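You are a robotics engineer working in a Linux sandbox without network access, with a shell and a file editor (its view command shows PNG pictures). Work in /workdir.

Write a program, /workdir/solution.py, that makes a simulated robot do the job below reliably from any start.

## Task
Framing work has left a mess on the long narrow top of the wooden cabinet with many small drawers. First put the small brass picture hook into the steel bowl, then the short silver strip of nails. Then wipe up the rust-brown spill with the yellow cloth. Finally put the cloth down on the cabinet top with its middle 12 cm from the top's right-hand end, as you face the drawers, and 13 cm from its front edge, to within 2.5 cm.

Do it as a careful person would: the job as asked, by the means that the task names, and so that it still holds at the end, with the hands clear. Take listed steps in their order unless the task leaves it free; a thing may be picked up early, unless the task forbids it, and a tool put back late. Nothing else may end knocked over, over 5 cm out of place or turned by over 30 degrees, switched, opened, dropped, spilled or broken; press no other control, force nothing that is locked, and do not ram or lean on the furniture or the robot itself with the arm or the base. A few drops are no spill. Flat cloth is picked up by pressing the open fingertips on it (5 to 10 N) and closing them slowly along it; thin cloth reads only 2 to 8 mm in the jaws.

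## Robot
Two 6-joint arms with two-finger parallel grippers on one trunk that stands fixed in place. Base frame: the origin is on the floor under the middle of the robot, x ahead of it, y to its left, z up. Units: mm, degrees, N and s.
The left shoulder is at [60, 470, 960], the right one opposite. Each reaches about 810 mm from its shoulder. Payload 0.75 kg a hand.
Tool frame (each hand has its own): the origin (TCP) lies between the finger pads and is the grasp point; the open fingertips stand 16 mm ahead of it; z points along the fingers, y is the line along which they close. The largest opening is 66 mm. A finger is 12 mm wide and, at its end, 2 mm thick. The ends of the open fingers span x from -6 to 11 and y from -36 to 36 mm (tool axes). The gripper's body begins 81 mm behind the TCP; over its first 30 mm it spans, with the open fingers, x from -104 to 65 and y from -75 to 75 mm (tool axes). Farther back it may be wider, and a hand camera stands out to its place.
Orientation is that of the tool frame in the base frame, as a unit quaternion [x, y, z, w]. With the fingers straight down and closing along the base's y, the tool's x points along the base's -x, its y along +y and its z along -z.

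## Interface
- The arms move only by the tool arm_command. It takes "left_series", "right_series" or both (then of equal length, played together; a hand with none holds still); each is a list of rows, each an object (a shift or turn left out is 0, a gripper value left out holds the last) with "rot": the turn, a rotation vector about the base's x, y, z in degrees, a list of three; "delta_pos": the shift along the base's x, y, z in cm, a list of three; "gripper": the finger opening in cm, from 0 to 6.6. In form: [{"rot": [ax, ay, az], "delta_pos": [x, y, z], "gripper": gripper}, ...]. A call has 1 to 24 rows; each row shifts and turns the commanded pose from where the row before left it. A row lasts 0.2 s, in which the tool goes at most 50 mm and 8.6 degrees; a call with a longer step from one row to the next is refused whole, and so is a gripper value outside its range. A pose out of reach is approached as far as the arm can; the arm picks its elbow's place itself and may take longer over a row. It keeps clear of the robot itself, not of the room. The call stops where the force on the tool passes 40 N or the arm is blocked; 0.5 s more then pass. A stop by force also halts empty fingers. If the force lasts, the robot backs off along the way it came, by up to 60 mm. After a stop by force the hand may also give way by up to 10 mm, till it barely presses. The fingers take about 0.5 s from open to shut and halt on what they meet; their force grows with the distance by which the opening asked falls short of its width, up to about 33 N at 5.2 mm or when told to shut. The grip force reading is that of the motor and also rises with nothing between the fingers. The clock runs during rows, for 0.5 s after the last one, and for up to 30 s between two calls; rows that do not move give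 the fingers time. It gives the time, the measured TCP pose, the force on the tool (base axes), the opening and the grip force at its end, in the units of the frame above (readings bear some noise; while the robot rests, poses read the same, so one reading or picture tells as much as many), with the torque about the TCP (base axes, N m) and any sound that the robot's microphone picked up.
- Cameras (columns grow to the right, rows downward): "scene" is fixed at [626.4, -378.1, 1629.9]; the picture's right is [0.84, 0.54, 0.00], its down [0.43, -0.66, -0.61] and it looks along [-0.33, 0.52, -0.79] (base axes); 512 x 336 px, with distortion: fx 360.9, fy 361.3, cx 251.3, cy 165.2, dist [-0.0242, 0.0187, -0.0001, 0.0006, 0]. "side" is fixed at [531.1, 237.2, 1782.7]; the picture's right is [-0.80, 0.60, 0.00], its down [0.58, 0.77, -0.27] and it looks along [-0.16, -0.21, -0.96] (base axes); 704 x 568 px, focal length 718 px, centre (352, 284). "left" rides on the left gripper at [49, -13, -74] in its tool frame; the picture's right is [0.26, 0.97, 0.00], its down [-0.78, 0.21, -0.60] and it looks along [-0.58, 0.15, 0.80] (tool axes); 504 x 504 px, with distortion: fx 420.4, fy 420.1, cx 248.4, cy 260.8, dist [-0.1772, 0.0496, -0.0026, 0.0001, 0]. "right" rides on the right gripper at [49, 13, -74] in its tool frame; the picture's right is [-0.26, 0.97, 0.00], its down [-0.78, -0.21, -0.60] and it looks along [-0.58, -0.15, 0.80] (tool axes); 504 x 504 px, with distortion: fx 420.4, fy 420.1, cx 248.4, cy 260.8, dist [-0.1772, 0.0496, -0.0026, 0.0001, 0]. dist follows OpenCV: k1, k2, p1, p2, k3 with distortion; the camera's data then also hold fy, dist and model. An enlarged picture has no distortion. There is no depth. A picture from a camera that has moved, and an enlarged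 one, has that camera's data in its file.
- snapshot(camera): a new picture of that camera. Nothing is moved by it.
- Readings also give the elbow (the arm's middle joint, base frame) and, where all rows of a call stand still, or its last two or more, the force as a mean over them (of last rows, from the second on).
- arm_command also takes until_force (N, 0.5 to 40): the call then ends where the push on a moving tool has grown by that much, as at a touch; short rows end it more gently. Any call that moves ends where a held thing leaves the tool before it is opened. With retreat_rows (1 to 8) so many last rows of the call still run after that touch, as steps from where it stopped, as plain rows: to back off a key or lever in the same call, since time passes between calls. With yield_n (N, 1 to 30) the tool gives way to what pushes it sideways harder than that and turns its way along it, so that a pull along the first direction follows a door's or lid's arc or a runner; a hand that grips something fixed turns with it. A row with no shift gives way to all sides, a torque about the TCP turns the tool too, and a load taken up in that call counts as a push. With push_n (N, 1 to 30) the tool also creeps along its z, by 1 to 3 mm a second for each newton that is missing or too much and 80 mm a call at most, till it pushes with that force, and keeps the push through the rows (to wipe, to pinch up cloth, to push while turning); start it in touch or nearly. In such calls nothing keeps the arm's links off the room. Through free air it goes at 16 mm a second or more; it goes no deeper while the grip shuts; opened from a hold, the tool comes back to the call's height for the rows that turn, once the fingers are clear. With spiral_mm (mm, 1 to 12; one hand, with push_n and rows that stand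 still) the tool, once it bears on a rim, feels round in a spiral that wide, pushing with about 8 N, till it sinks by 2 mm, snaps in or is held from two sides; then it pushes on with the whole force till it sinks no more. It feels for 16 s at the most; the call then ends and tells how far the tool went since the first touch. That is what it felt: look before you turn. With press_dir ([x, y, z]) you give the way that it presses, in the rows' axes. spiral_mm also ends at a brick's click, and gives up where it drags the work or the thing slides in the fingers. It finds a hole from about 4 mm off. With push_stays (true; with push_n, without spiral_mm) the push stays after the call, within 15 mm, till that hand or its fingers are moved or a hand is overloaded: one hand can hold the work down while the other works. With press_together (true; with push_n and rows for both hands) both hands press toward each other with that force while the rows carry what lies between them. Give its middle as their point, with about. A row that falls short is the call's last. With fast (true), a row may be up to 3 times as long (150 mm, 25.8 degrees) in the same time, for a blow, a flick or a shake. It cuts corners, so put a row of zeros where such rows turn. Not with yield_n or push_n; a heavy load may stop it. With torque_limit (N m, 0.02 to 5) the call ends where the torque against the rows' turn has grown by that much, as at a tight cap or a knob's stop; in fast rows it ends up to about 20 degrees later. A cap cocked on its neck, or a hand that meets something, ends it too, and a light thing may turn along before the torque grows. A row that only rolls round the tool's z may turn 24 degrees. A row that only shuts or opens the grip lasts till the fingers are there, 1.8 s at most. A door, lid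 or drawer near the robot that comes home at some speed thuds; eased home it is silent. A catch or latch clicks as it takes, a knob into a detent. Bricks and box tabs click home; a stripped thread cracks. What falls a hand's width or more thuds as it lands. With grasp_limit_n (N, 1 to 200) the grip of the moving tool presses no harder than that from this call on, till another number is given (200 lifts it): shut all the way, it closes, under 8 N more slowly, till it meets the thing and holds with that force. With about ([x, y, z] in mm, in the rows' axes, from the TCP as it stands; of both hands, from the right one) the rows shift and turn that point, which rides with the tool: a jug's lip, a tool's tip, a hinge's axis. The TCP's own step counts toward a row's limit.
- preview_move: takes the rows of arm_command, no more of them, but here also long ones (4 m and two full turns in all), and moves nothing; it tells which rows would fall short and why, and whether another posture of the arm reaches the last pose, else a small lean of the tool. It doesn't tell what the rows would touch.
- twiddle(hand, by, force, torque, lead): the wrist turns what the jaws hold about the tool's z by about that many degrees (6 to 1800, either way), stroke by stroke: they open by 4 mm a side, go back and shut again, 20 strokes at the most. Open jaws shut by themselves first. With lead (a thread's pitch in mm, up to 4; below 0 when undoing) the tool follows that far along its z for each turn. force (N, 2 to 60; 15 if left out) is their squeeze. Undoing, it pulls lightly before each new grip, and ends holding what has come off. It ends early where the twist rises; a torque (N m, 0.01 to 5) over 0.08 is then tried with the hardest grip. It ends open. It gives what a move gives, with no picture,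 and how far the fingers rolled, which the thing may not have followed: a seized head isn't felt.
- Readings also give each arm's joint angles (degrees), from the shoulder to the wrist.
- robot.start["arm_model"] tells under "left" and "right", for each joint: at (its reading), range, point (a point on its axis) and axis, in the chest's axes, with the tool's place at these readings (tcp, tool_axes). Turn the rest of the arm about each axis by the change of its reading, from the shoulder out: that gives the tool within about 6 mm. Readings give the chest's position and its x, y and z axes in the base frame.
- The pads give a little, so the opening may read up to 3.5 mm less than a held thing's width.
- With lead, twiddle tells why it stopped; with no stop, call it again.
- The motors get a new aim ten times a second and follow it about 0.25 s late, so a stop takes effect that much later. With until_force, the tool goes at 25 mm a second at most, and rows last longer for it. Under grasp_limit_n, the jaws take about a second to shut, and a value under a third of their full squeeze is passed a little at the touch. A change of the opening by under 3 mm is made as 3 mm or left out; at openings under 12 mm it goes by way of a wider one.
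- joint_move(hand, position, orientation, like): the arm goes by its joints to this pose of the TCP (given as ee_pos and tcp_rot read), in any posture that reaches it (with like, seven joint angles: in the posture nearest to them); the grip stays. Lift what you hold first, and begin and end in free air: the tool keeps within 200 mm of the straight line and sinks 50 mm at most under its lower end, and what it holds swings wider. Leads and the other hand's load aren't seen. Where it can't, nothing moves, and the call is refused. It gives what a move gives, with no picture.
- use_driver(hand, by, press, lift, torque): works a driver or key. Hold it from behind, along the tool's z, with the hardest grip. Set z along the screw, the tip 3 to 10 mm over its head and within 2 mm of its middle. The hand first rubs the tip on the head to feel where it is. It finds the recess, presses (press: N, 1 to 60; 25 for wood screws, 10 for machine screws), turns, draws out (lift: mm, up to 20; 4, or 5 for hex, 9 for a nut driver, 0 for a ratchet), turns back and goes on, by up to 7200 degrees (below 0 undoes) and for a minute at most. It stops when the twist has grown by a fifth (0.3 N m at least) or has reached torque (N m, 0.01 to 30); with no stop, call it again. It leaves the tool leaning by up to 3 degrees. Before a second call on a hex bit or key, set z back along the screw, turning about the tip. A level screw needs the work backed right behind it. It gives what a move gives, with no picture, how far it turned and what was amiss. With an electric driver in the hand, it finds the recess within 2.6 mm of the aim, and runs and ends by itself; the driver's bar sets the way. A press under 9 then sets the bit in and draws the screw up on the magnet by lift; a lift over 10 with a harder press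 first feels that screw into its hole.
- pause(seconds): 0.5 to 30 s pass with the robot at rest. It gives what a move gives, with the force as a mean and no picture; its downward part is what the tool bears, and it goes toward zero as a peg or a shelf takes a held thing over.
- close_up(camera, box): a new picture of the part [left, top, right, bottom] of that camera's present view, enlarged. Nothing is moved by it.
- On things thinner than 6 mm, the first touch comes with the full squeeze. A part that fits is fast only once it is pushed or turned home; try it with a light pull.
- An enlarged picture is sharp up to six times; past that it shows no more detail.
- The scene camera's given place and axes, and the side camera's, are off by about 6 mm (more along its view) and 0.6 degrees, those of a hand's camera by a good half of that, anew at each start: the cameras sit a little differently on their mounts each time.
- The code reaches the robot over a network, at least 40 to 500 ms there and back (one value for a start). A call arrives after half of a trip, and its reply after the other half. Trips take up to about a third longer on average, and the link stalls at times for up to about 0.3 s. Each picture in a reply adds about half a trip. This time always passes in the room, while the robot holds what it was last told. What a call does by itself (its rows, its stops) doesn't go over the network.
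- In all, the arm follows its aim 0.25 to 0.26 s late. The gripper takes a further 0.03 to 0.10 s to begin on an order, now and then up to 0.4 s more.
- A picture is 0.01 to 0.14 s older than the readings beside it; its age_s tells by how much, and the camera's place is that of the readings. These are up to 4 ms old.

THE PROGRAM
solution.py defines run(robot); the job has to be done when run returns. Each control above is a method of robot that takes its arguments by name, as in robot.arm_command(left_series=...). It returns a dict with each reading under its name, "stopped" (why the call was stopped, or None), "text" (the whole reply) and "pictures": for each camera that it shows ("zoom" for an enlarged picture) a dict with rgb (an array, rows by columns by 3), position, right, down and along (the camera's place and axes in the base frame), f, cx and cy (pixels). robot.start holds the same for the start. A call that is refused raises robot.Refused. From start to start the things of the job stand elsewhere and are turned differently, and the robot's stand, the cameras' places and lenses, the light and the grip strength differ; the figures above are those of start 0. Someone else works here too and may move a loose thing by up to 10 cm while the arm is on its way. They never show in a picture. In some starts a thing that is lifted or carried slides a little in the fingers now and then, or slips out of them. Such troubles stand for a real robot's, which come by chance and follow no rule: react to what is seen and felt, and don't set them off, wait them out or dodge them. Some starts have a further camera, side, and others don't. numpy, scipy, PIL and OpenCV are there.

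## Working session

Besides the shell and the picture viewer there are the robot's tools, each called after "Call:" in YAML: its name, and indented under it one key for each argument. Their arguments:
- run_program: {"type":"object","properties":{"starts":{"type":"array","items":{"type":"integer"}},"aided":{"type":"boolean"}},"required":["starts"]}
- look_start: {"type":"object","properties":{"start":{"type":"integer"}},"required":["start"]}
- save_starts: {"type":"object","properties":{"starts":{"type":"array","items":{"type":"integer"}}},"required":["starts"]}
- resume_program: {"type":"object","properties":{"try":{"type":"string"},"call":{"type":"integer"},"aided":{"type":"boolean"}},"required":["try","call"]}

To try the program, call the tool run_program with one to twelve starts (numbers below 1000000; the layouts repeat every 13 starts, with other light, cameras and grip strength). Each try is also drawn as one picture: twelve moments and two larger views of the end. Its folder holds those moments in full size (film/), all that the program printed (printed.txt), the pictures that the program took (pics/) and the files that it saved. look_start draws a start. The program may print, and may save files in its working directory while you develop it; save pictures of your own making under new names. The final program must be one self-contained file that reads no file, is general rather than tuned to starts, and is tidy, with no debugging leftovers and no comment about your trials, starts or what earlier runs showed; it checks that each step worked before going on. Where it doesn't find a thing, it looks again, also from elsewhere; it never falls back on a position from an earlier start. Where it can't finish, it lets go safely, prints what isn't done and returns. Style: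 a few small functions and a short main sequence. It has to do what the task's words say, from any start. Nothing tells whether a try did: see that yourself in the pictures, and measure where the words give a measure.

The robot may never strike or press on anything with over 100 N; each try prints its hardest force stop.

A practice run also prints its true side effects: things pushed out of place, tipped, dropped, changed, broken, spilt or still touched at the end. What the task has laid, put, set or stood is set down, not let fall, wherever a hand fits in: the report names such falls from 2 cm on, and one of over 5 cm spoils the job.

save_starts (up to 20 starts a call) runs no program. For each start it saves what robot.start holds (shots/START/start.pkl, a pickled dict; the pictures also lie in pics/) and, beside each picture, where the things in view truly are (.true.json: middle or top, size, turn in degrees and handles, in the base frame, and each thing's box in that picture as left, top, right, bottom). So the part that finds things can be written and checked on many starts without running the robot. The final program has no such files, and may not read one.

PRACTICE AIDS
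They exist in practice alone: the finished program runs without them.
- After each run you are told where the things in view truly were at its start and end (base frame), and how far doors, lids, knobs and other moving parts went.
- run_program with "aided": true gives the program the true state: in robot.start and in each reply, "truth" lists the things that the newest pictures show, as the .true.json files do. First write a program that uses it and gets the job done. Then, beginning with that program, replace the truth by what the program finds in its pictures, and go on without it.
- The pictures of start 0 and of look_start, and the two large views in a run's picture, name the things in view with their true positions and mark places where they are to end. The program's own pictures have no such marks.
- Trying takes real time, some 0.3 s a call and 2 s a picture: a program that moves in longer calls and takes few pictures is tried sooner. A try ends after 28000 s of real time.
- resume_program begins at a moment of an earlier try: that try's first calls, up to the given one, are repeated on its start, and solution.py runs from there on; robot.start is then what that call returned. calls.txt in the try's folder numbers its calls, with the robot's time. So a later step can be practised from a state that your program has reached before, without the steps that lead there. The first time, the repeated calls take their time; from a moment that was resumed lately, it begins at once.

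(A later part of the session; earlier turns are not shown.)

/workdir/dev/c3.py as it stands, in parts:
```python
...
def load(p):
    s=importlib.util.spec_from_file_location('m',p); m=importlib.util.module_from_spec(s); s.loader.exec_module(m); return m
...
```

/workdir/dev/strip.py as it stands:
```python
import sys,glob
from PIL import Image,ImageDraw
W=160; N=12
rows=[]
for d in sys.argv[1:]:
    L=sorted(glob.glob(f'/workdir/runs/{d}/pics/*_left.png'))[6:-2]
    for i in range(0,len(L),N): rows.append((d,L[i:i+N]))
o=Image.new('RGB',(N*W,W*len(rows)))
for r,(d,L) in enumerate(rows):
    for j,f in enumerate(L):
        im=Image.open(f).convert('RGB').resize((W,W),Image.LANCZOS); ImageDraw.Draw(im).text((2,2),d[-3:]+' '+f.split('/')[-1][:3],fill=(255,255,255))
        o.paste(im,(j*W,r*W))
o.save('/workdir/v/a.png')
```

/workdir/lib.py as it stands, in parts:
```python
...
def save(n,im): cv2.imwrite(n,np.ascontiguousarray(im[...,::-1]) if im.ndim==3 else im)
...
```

View /workdir/v/final039.png

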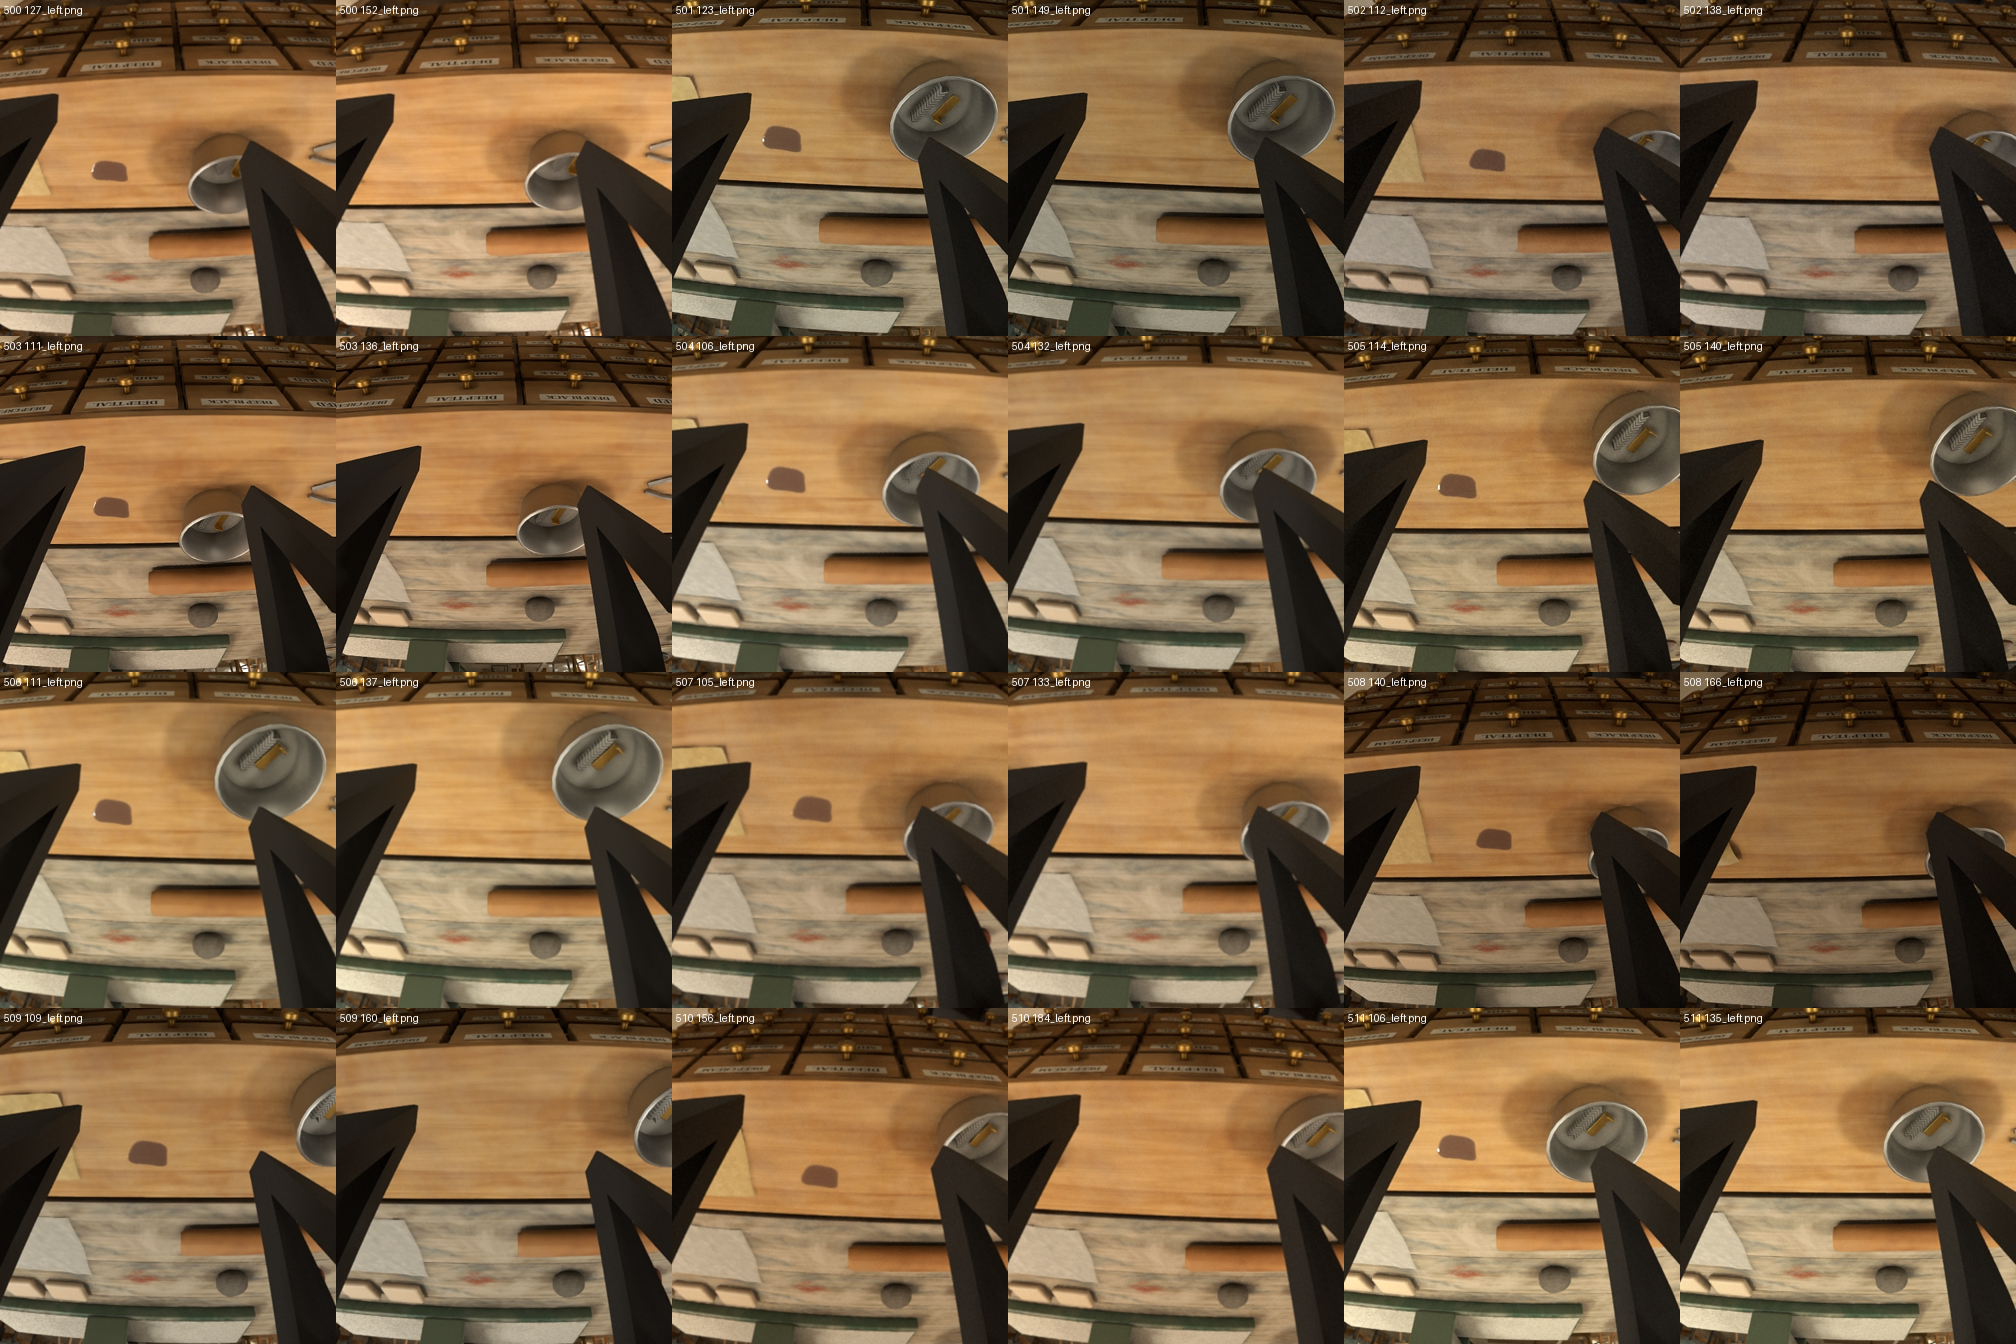

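View /workdir/v/a.png

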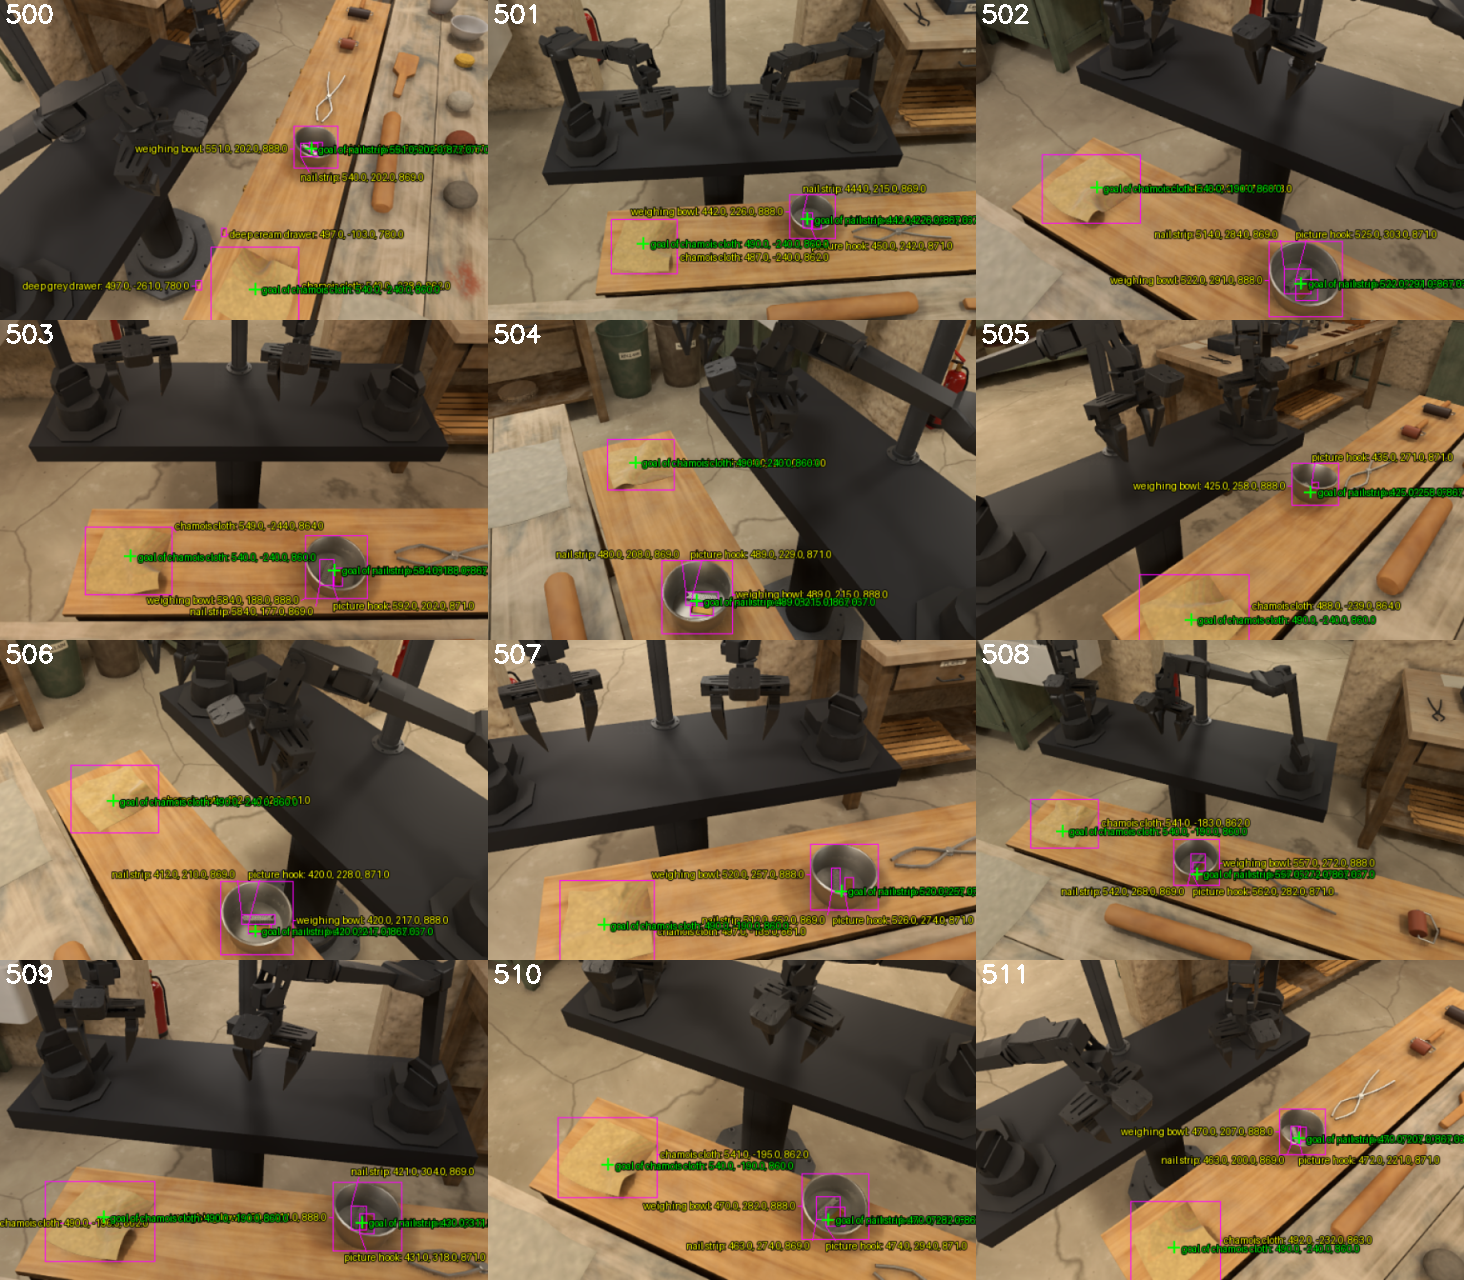

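```bash
cd /workdir && python3 dev/strip.py 039_start500 039_start501 039_start508 039_start510 && cp v/a.png v/s1.png; python3 dev/strip.py 039_start502 039_start503 039_start504 039_start505 039_start506 039_start507 039_start509 039_start511 && cp v/a.png v/s2.png; head -5 runs/039_start509/calls.txt | cut -c1-300; grep -il "left the tool\|thud" runs/039_*/*.txt; sed -n 85,140p runs/039_start509/calls.txt | cut -c1-160
```

```text
1 1.4 s arm_command
2 2.8 s arm_command
3 2.9 s snapshot
4 4.8 s arm_command
5 6.3 s arm_command
85 120.5 s arm_command
86 122.8 s arm_command
87 123.7 s arm_command
88 123.8 s snapshot
89 127.5 s arm_command
90 127.6 s snapshot
91 127.9 s snapshot
92 131.4 s arm_command
93 132.5 s arm_command
94 133.3 s arm_command
95 135.5 s arm_command
96 137.7 s arm_command
97 139.3 s arm_command
98 141.1 s arm_command
99 142.7 s arm_command
100 144.3 s arm_command
101 145.8 s arm_command
102 147.4 s arm_command
103 149.0 s arm_command
104 150.6 s arm_command
105 152.3 s arm_command
106 153.9 s arm_command
107 162.5 s arm_command
108 164.7 s arm_command
109 165.9 s arm_command
110 166.9 s arm_command
111 169.4 s arm_command
112 169.5 s snapshot
113 173.0 s arm_command
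114 174.2 s arm_command
115 175.1 s arm_command
116 177.3 s arm_command
117 179.4 s arm_command
118 181.0 s arm_command
119 182.8 s arm_command
120 184.4 s arm_command
121 186.0 s arm_command
122 187.6 s arm_command
123 189.1 s arm_command
124 190.7 s arm_command
125 192.3 s arm_command
126 194.1 s arm_command
127 195.6 s arm_command
128 211.2 s arm_command
129 216.6 s arm_command
130 222.0 s arm_command
131 226.6 s arm_command
132 226.7 s snapshot
133 227.7 s arm_command
134 228.5 s arm_command
135 231.4 s arm_command
136 232.6 s arm_command
137 233.6 s arm_command
138 235.8 s arm_command
139 235.9 s snapshot
```

View /workdir/v/s1.png

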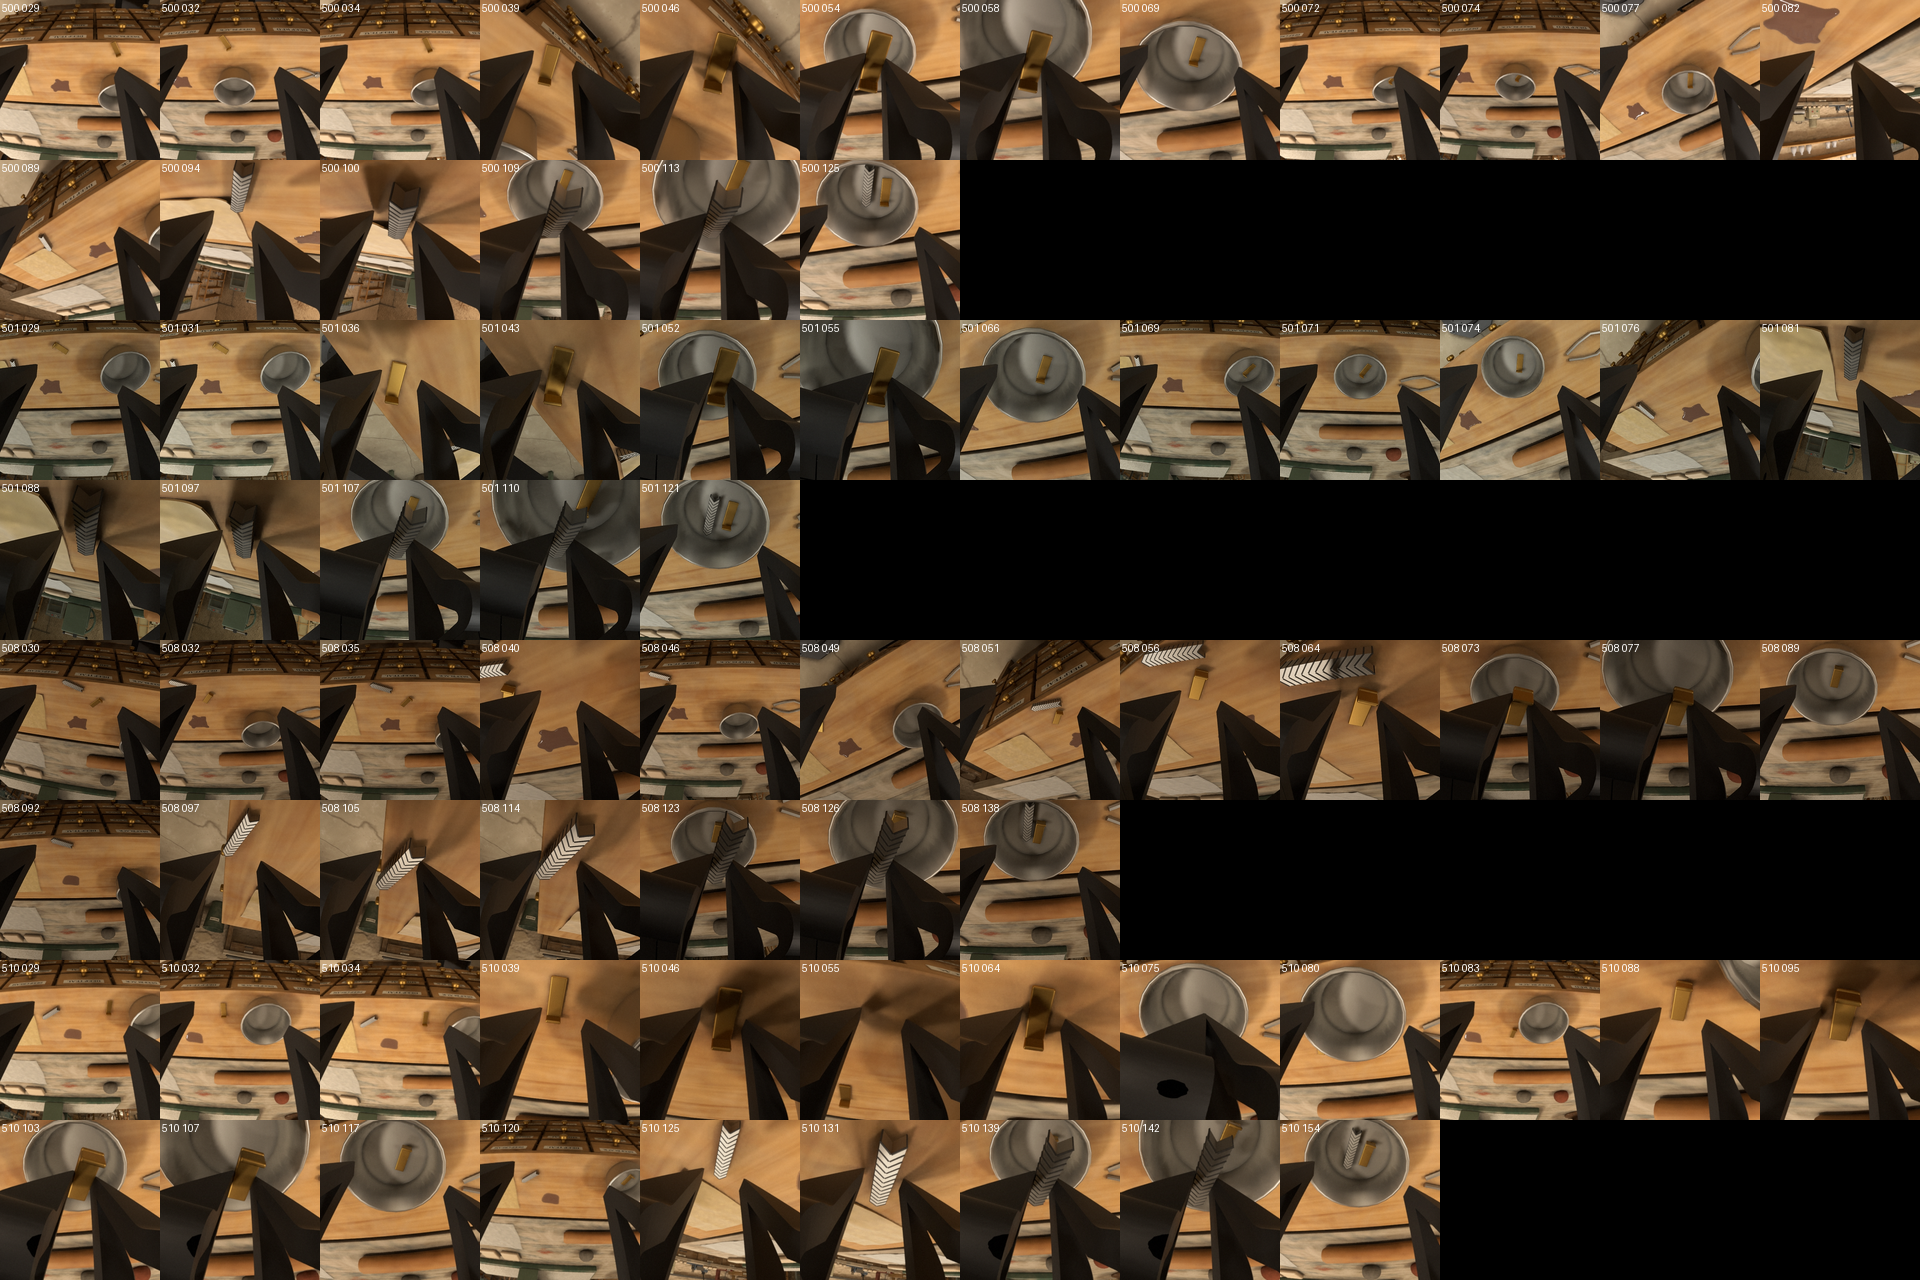

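View /workdir/v/s2.png

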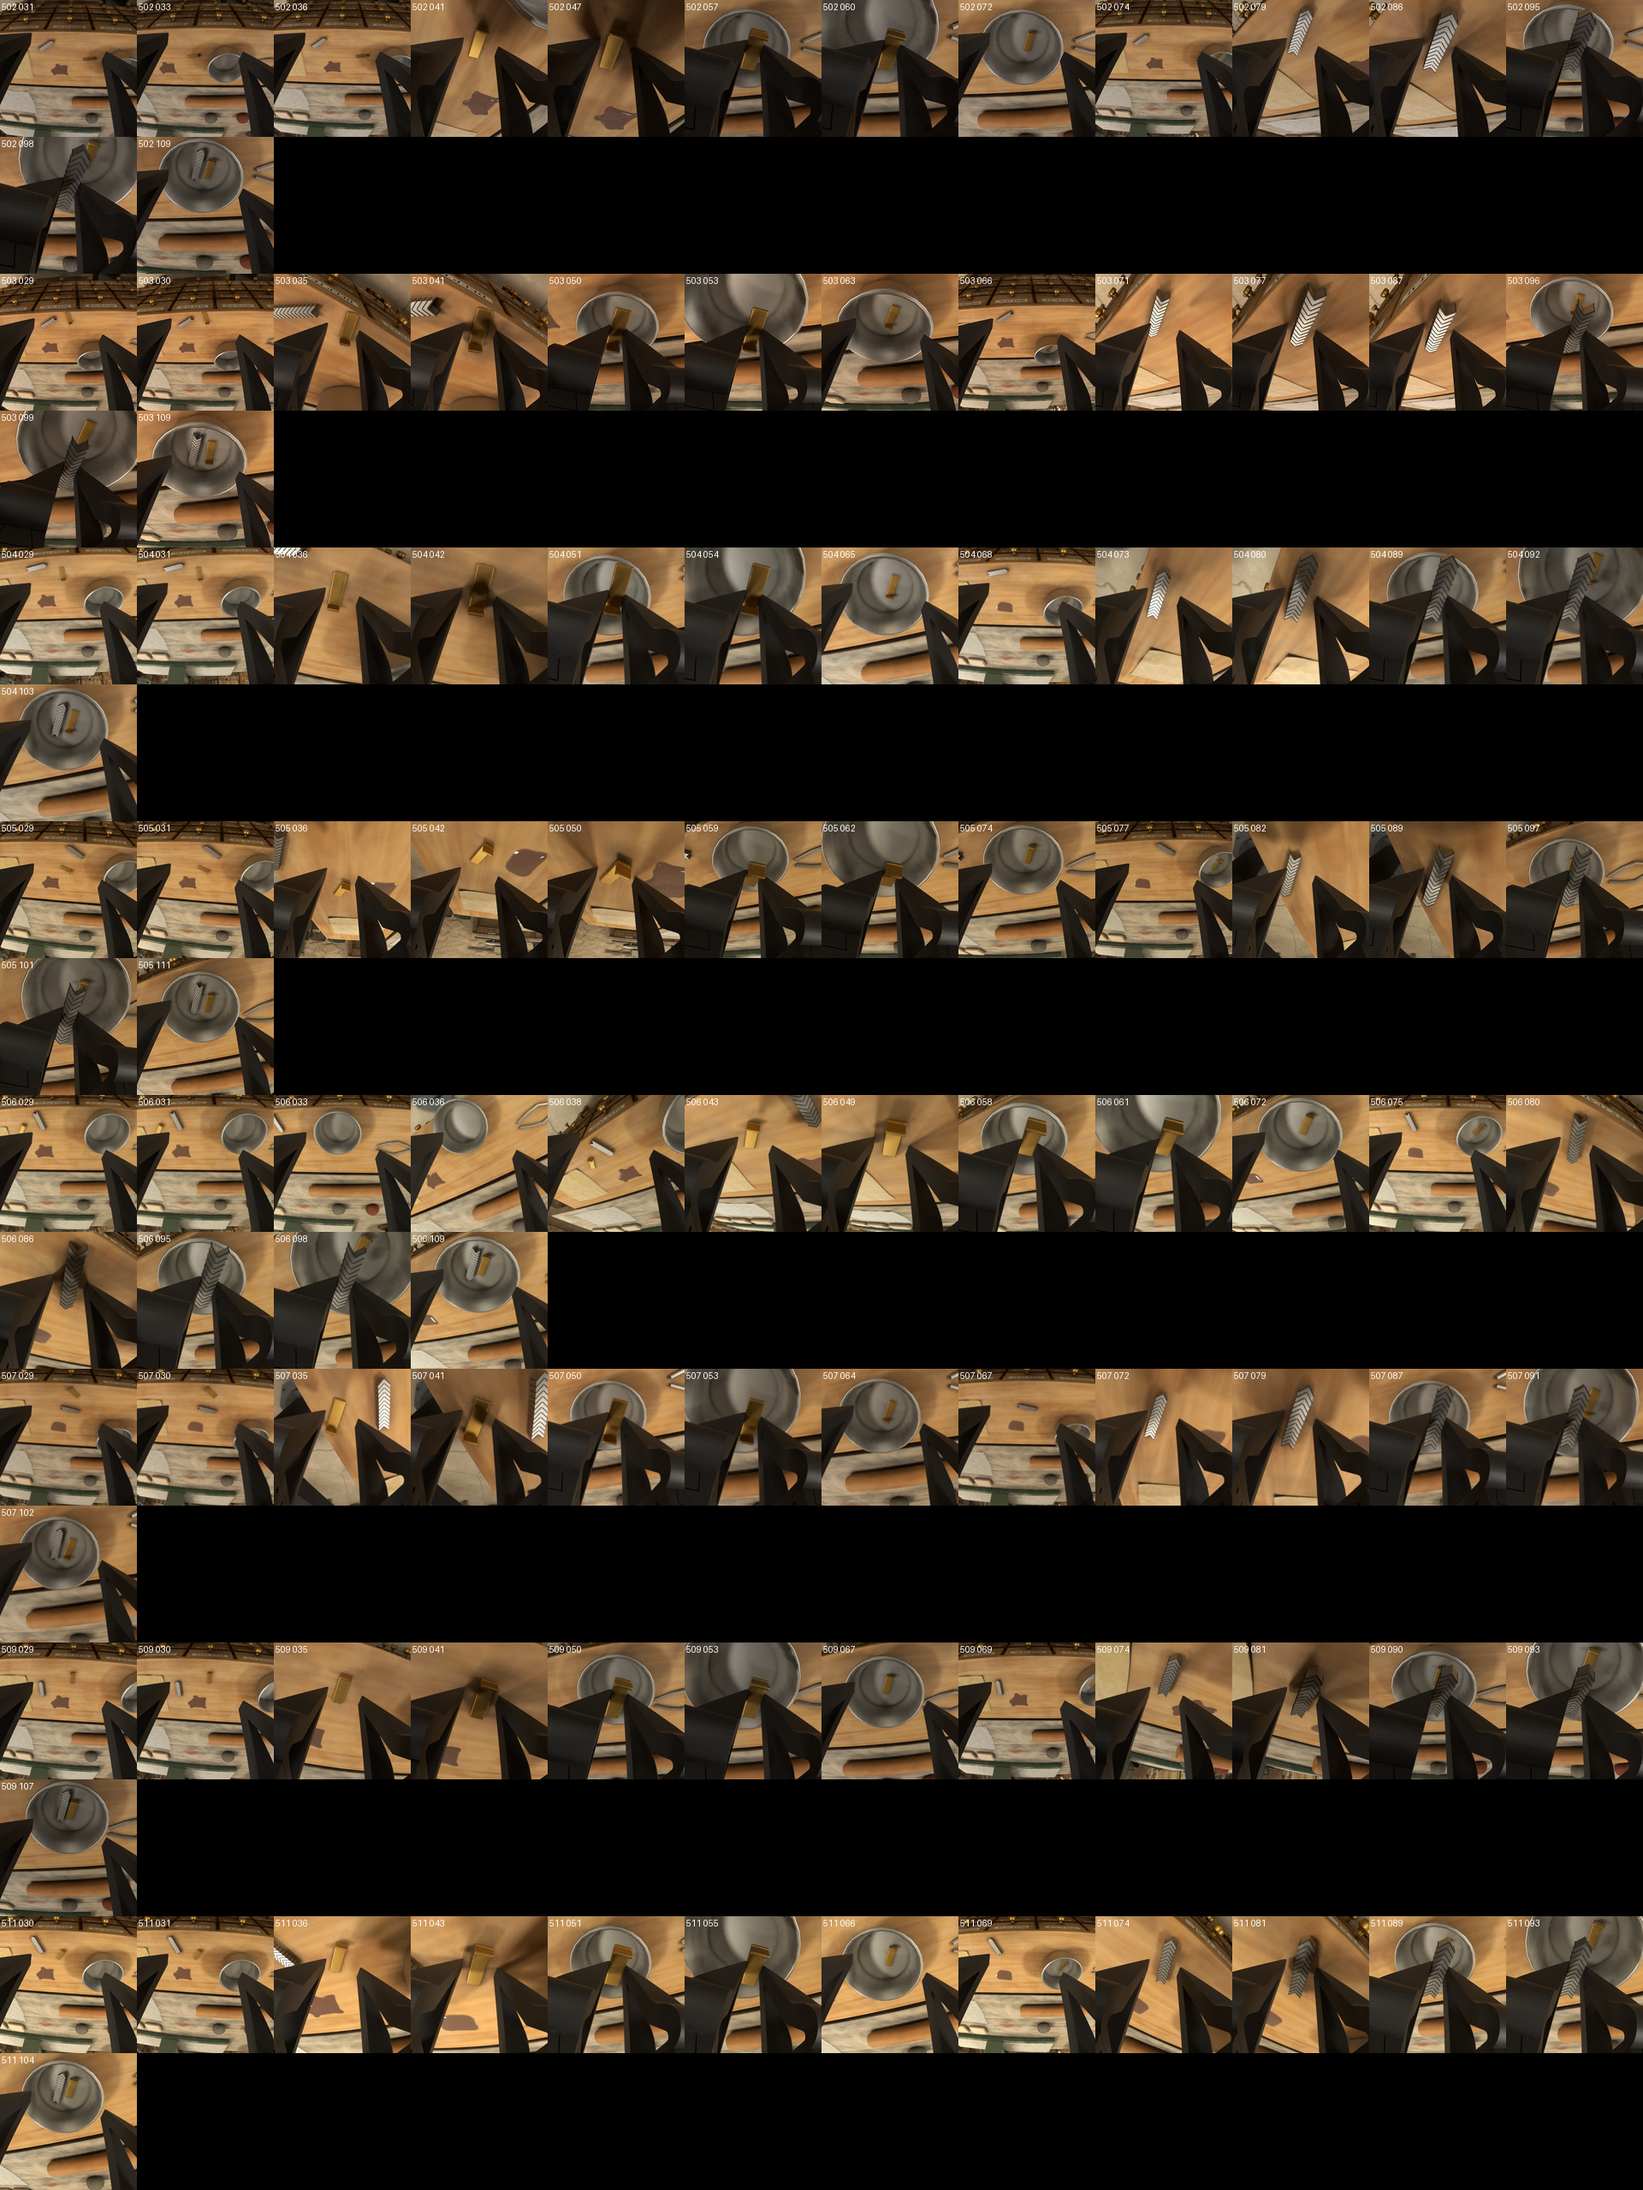

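View /workdir/runs/039_start509/film.png

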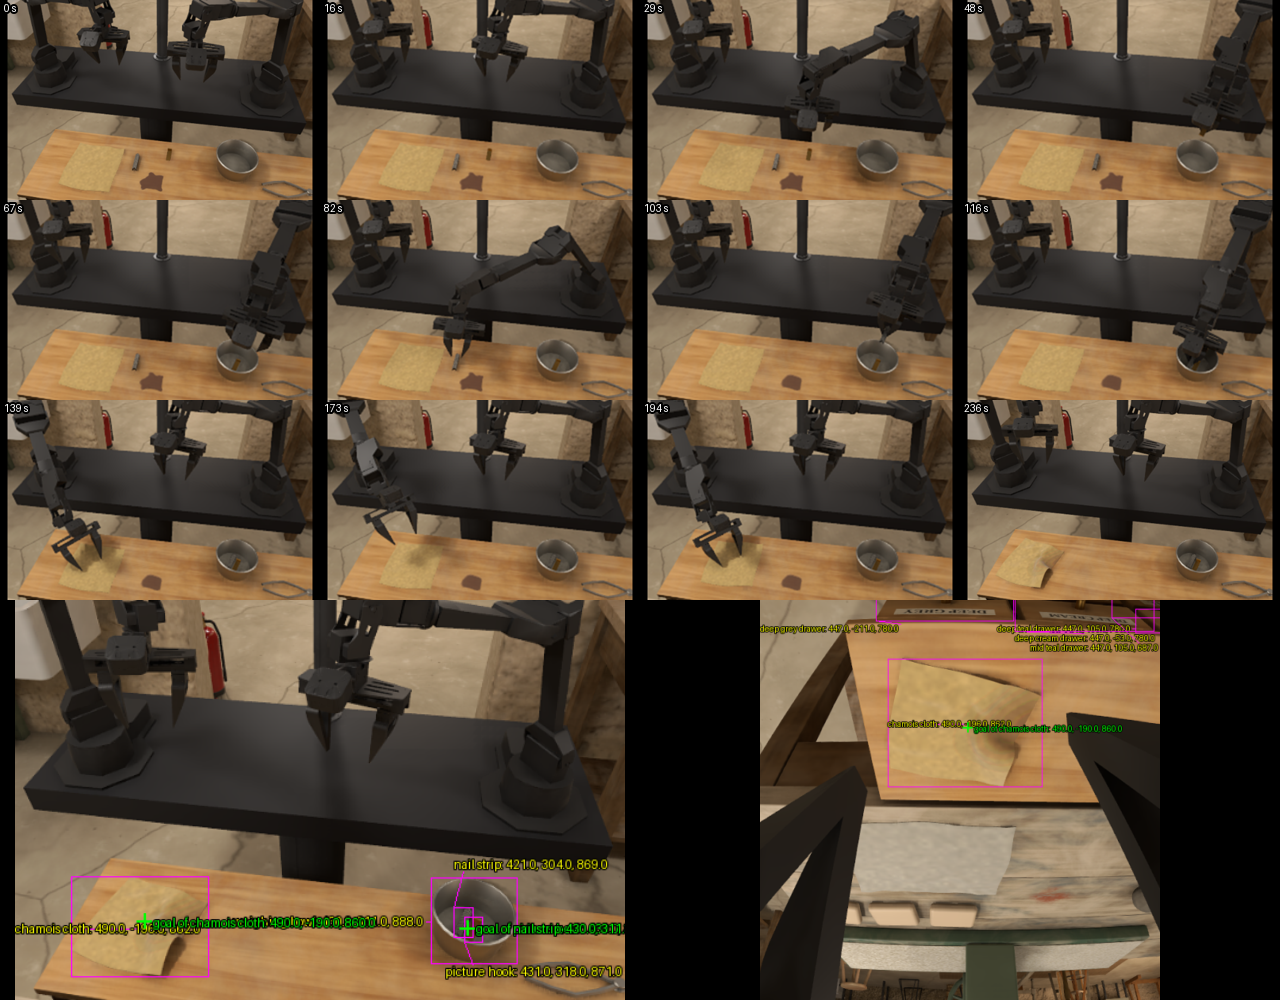

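```bash
cd /workdir && python3 - <<'E'
from PIL import Image,ImageDraw
import glob
d='runs/039_start510/pics/'
names=['039','046','055','064','075','083','088','095']
o=Image.new('RGB',(4*400,800))
for k,n in enumerate(names):
    im=Image.open(d+n+'_left.png').convert('RGB').resize((400,400)); ImageDraw.Draw(im).text((4,4),n,fill=(255,255,255)); o.paste(im,(k%4*400,k//4*400))
o.save('v/a.png')
import json,numpy as np
for n in names:
    j=json.load(open(d+n+'_left.json')); print(n,np.round(j['position']))
goal={500:(540,-240),501:(490,-240),502:(540,-190),503:(540,-240),504:(490,-240),505:(490,-240),506:(490,-240),507:(490,-190),508:(540,-190),509:(490,-190),510:(540,-190),511:(490,-240)}
end={500:(540,-238),501:(487,-240),502:(542,-197),503:(549,-244),504:(488,-237),505:(488,-239),506:(492,-242),507:(497,-185),508:(541,-183),509:(490,-196),510:(541,-195),511:(492,-232)}
b0={500:(559,206),501:(442,223),502:(520,287),503:(587,189),504:(487,209),505:(433,255),506:(416,211),507:(523,264),508:(577,275),509:(431,312),510:(476,282),511:(469,208)}
b1={500:(551,202),501:(442,226),502:(522,291),503:(584,188),504:(489,215),505:(425,258),506:(420,217),507:(520,257),508:(557,272),509:(430,311),510:(470,282),511:(470,207)}
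for s in goal: print(s,'cloth off %.0f'%np.hypot(*np.subtract(goal[s],end[s])),'bowl shift %.0f'%np.hypot(*np.subtract(b0[s],b1[s])))
E
sed -n 28,66p runs/039_start510/calls.txt | tr '\n' ';'; echo; cmp solution.py dev/main.py && echo same; for f in runs/039_*/printed.txt; do cat $f; done | sort | uniq -c
```

```text
039 [414. 176. 989.]
046 [418. 170. 949.]
055 [393. 176. 948.]
064 [512. 148. 950.]
075 [ 395.  310. 1057.]
083 [ 279.  232. 1191.]
088 [485. 225. 984.]
095 [493. 220. 944.]
500 cloth off 2 bowl shift 9
501 cloth off 3 bowl shift 3
502 cloth off 7 bowl shift 4
503 cloth off 10 bowl shift 3
504 cloth off 4 bowl shift 6
505 cloth off 2 bowl shift 9
506 cloth off 3 bowl shift 7
507 cloth off 9 bowl shift 8
508 cloth off 7 bowl shift 20
509 cloth off 6 bowl shift 1
510 cloth off 5 bowl shift 6
511 cloth off 8 bowl shift 1
28 31.3 s arm_command;29 31.4 s snapshot;30 34.5 s arm_command;31 35.7 s arm_command;32 37.5 s arm_command;33 37.6 s snapshot;34 39.6 s arm_command;35 40.5 s arm_command;36 42.7 s arm_command;37 44.9 s arm_command;38 45.0 s snapshot;39 47.1 s arm_command;40 47.9 s arm_command;41 48.8 s arm_command;42 49.6 s arm_command;43 51.8 s arm_command;44 54.0 s arm_command;45 56.2 s arm_command;46 56.3 s snapshot;47 58.3 s arm_command;48 59.1 s arm_command;49 60.8 s arm_command;50 61.7 s arm_command;51 63.9 s arm_command;52 66.1 s arm_command;53 66.2 s snapshot;54 69.8 s arm_command;55 70.6 s arm_command;56 71.6 s arm_command;57 72.4 s arm_command;58 73.2 s arm_command;59 74.0 s arm_command;60 76.5 s arm_command;61 77.5 s arm_command;62 77.6 s snapshot;63 79.7 s arm_command;64 81.1 s arm_command;65 81.9 s arm_command;66 82.0 s snapshot;
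same
     12 All done.
```

View /workdir/v/a.png

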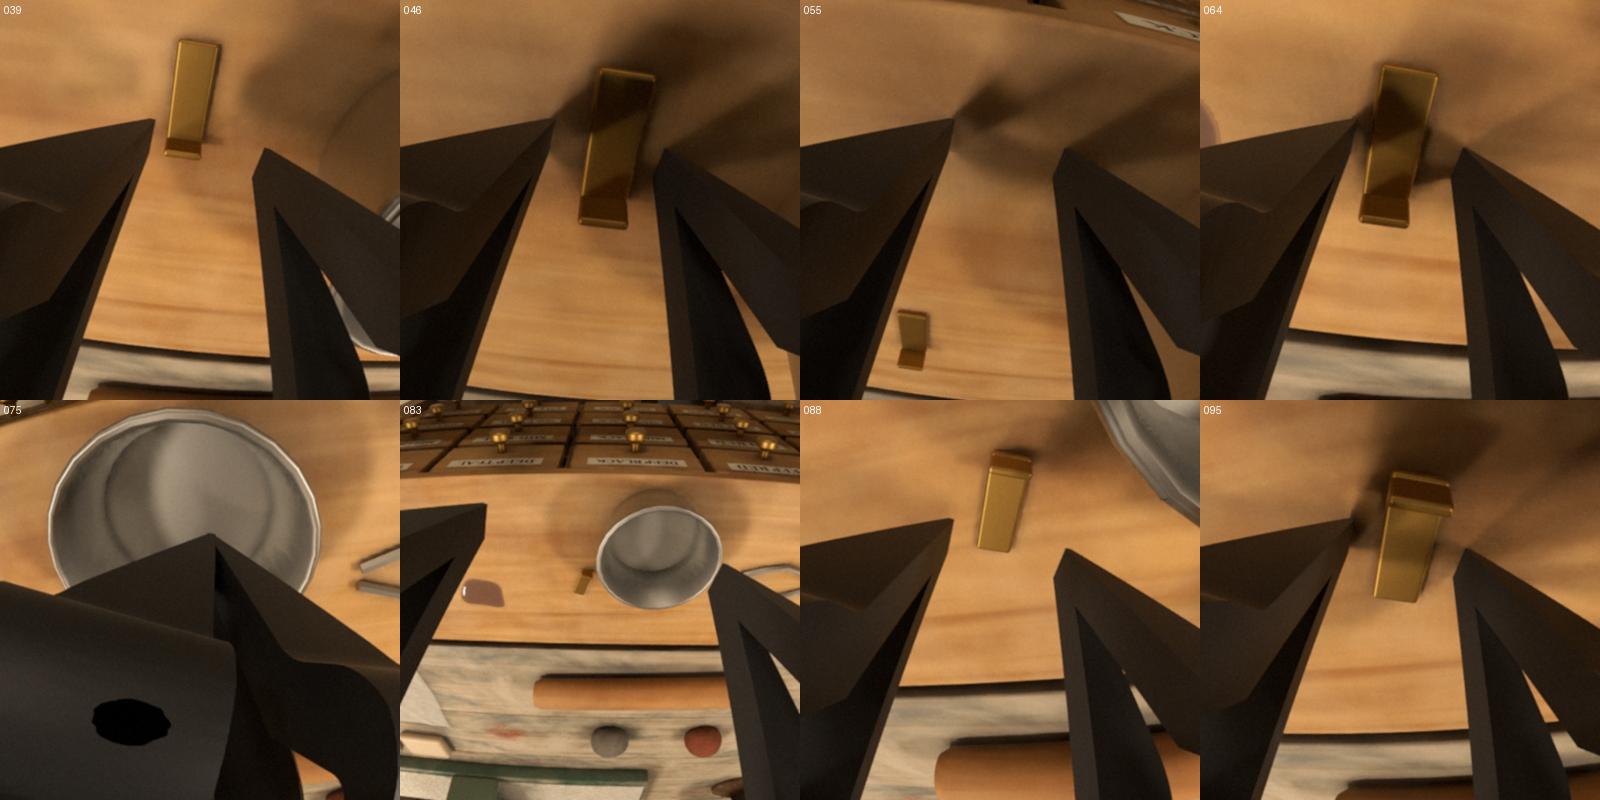

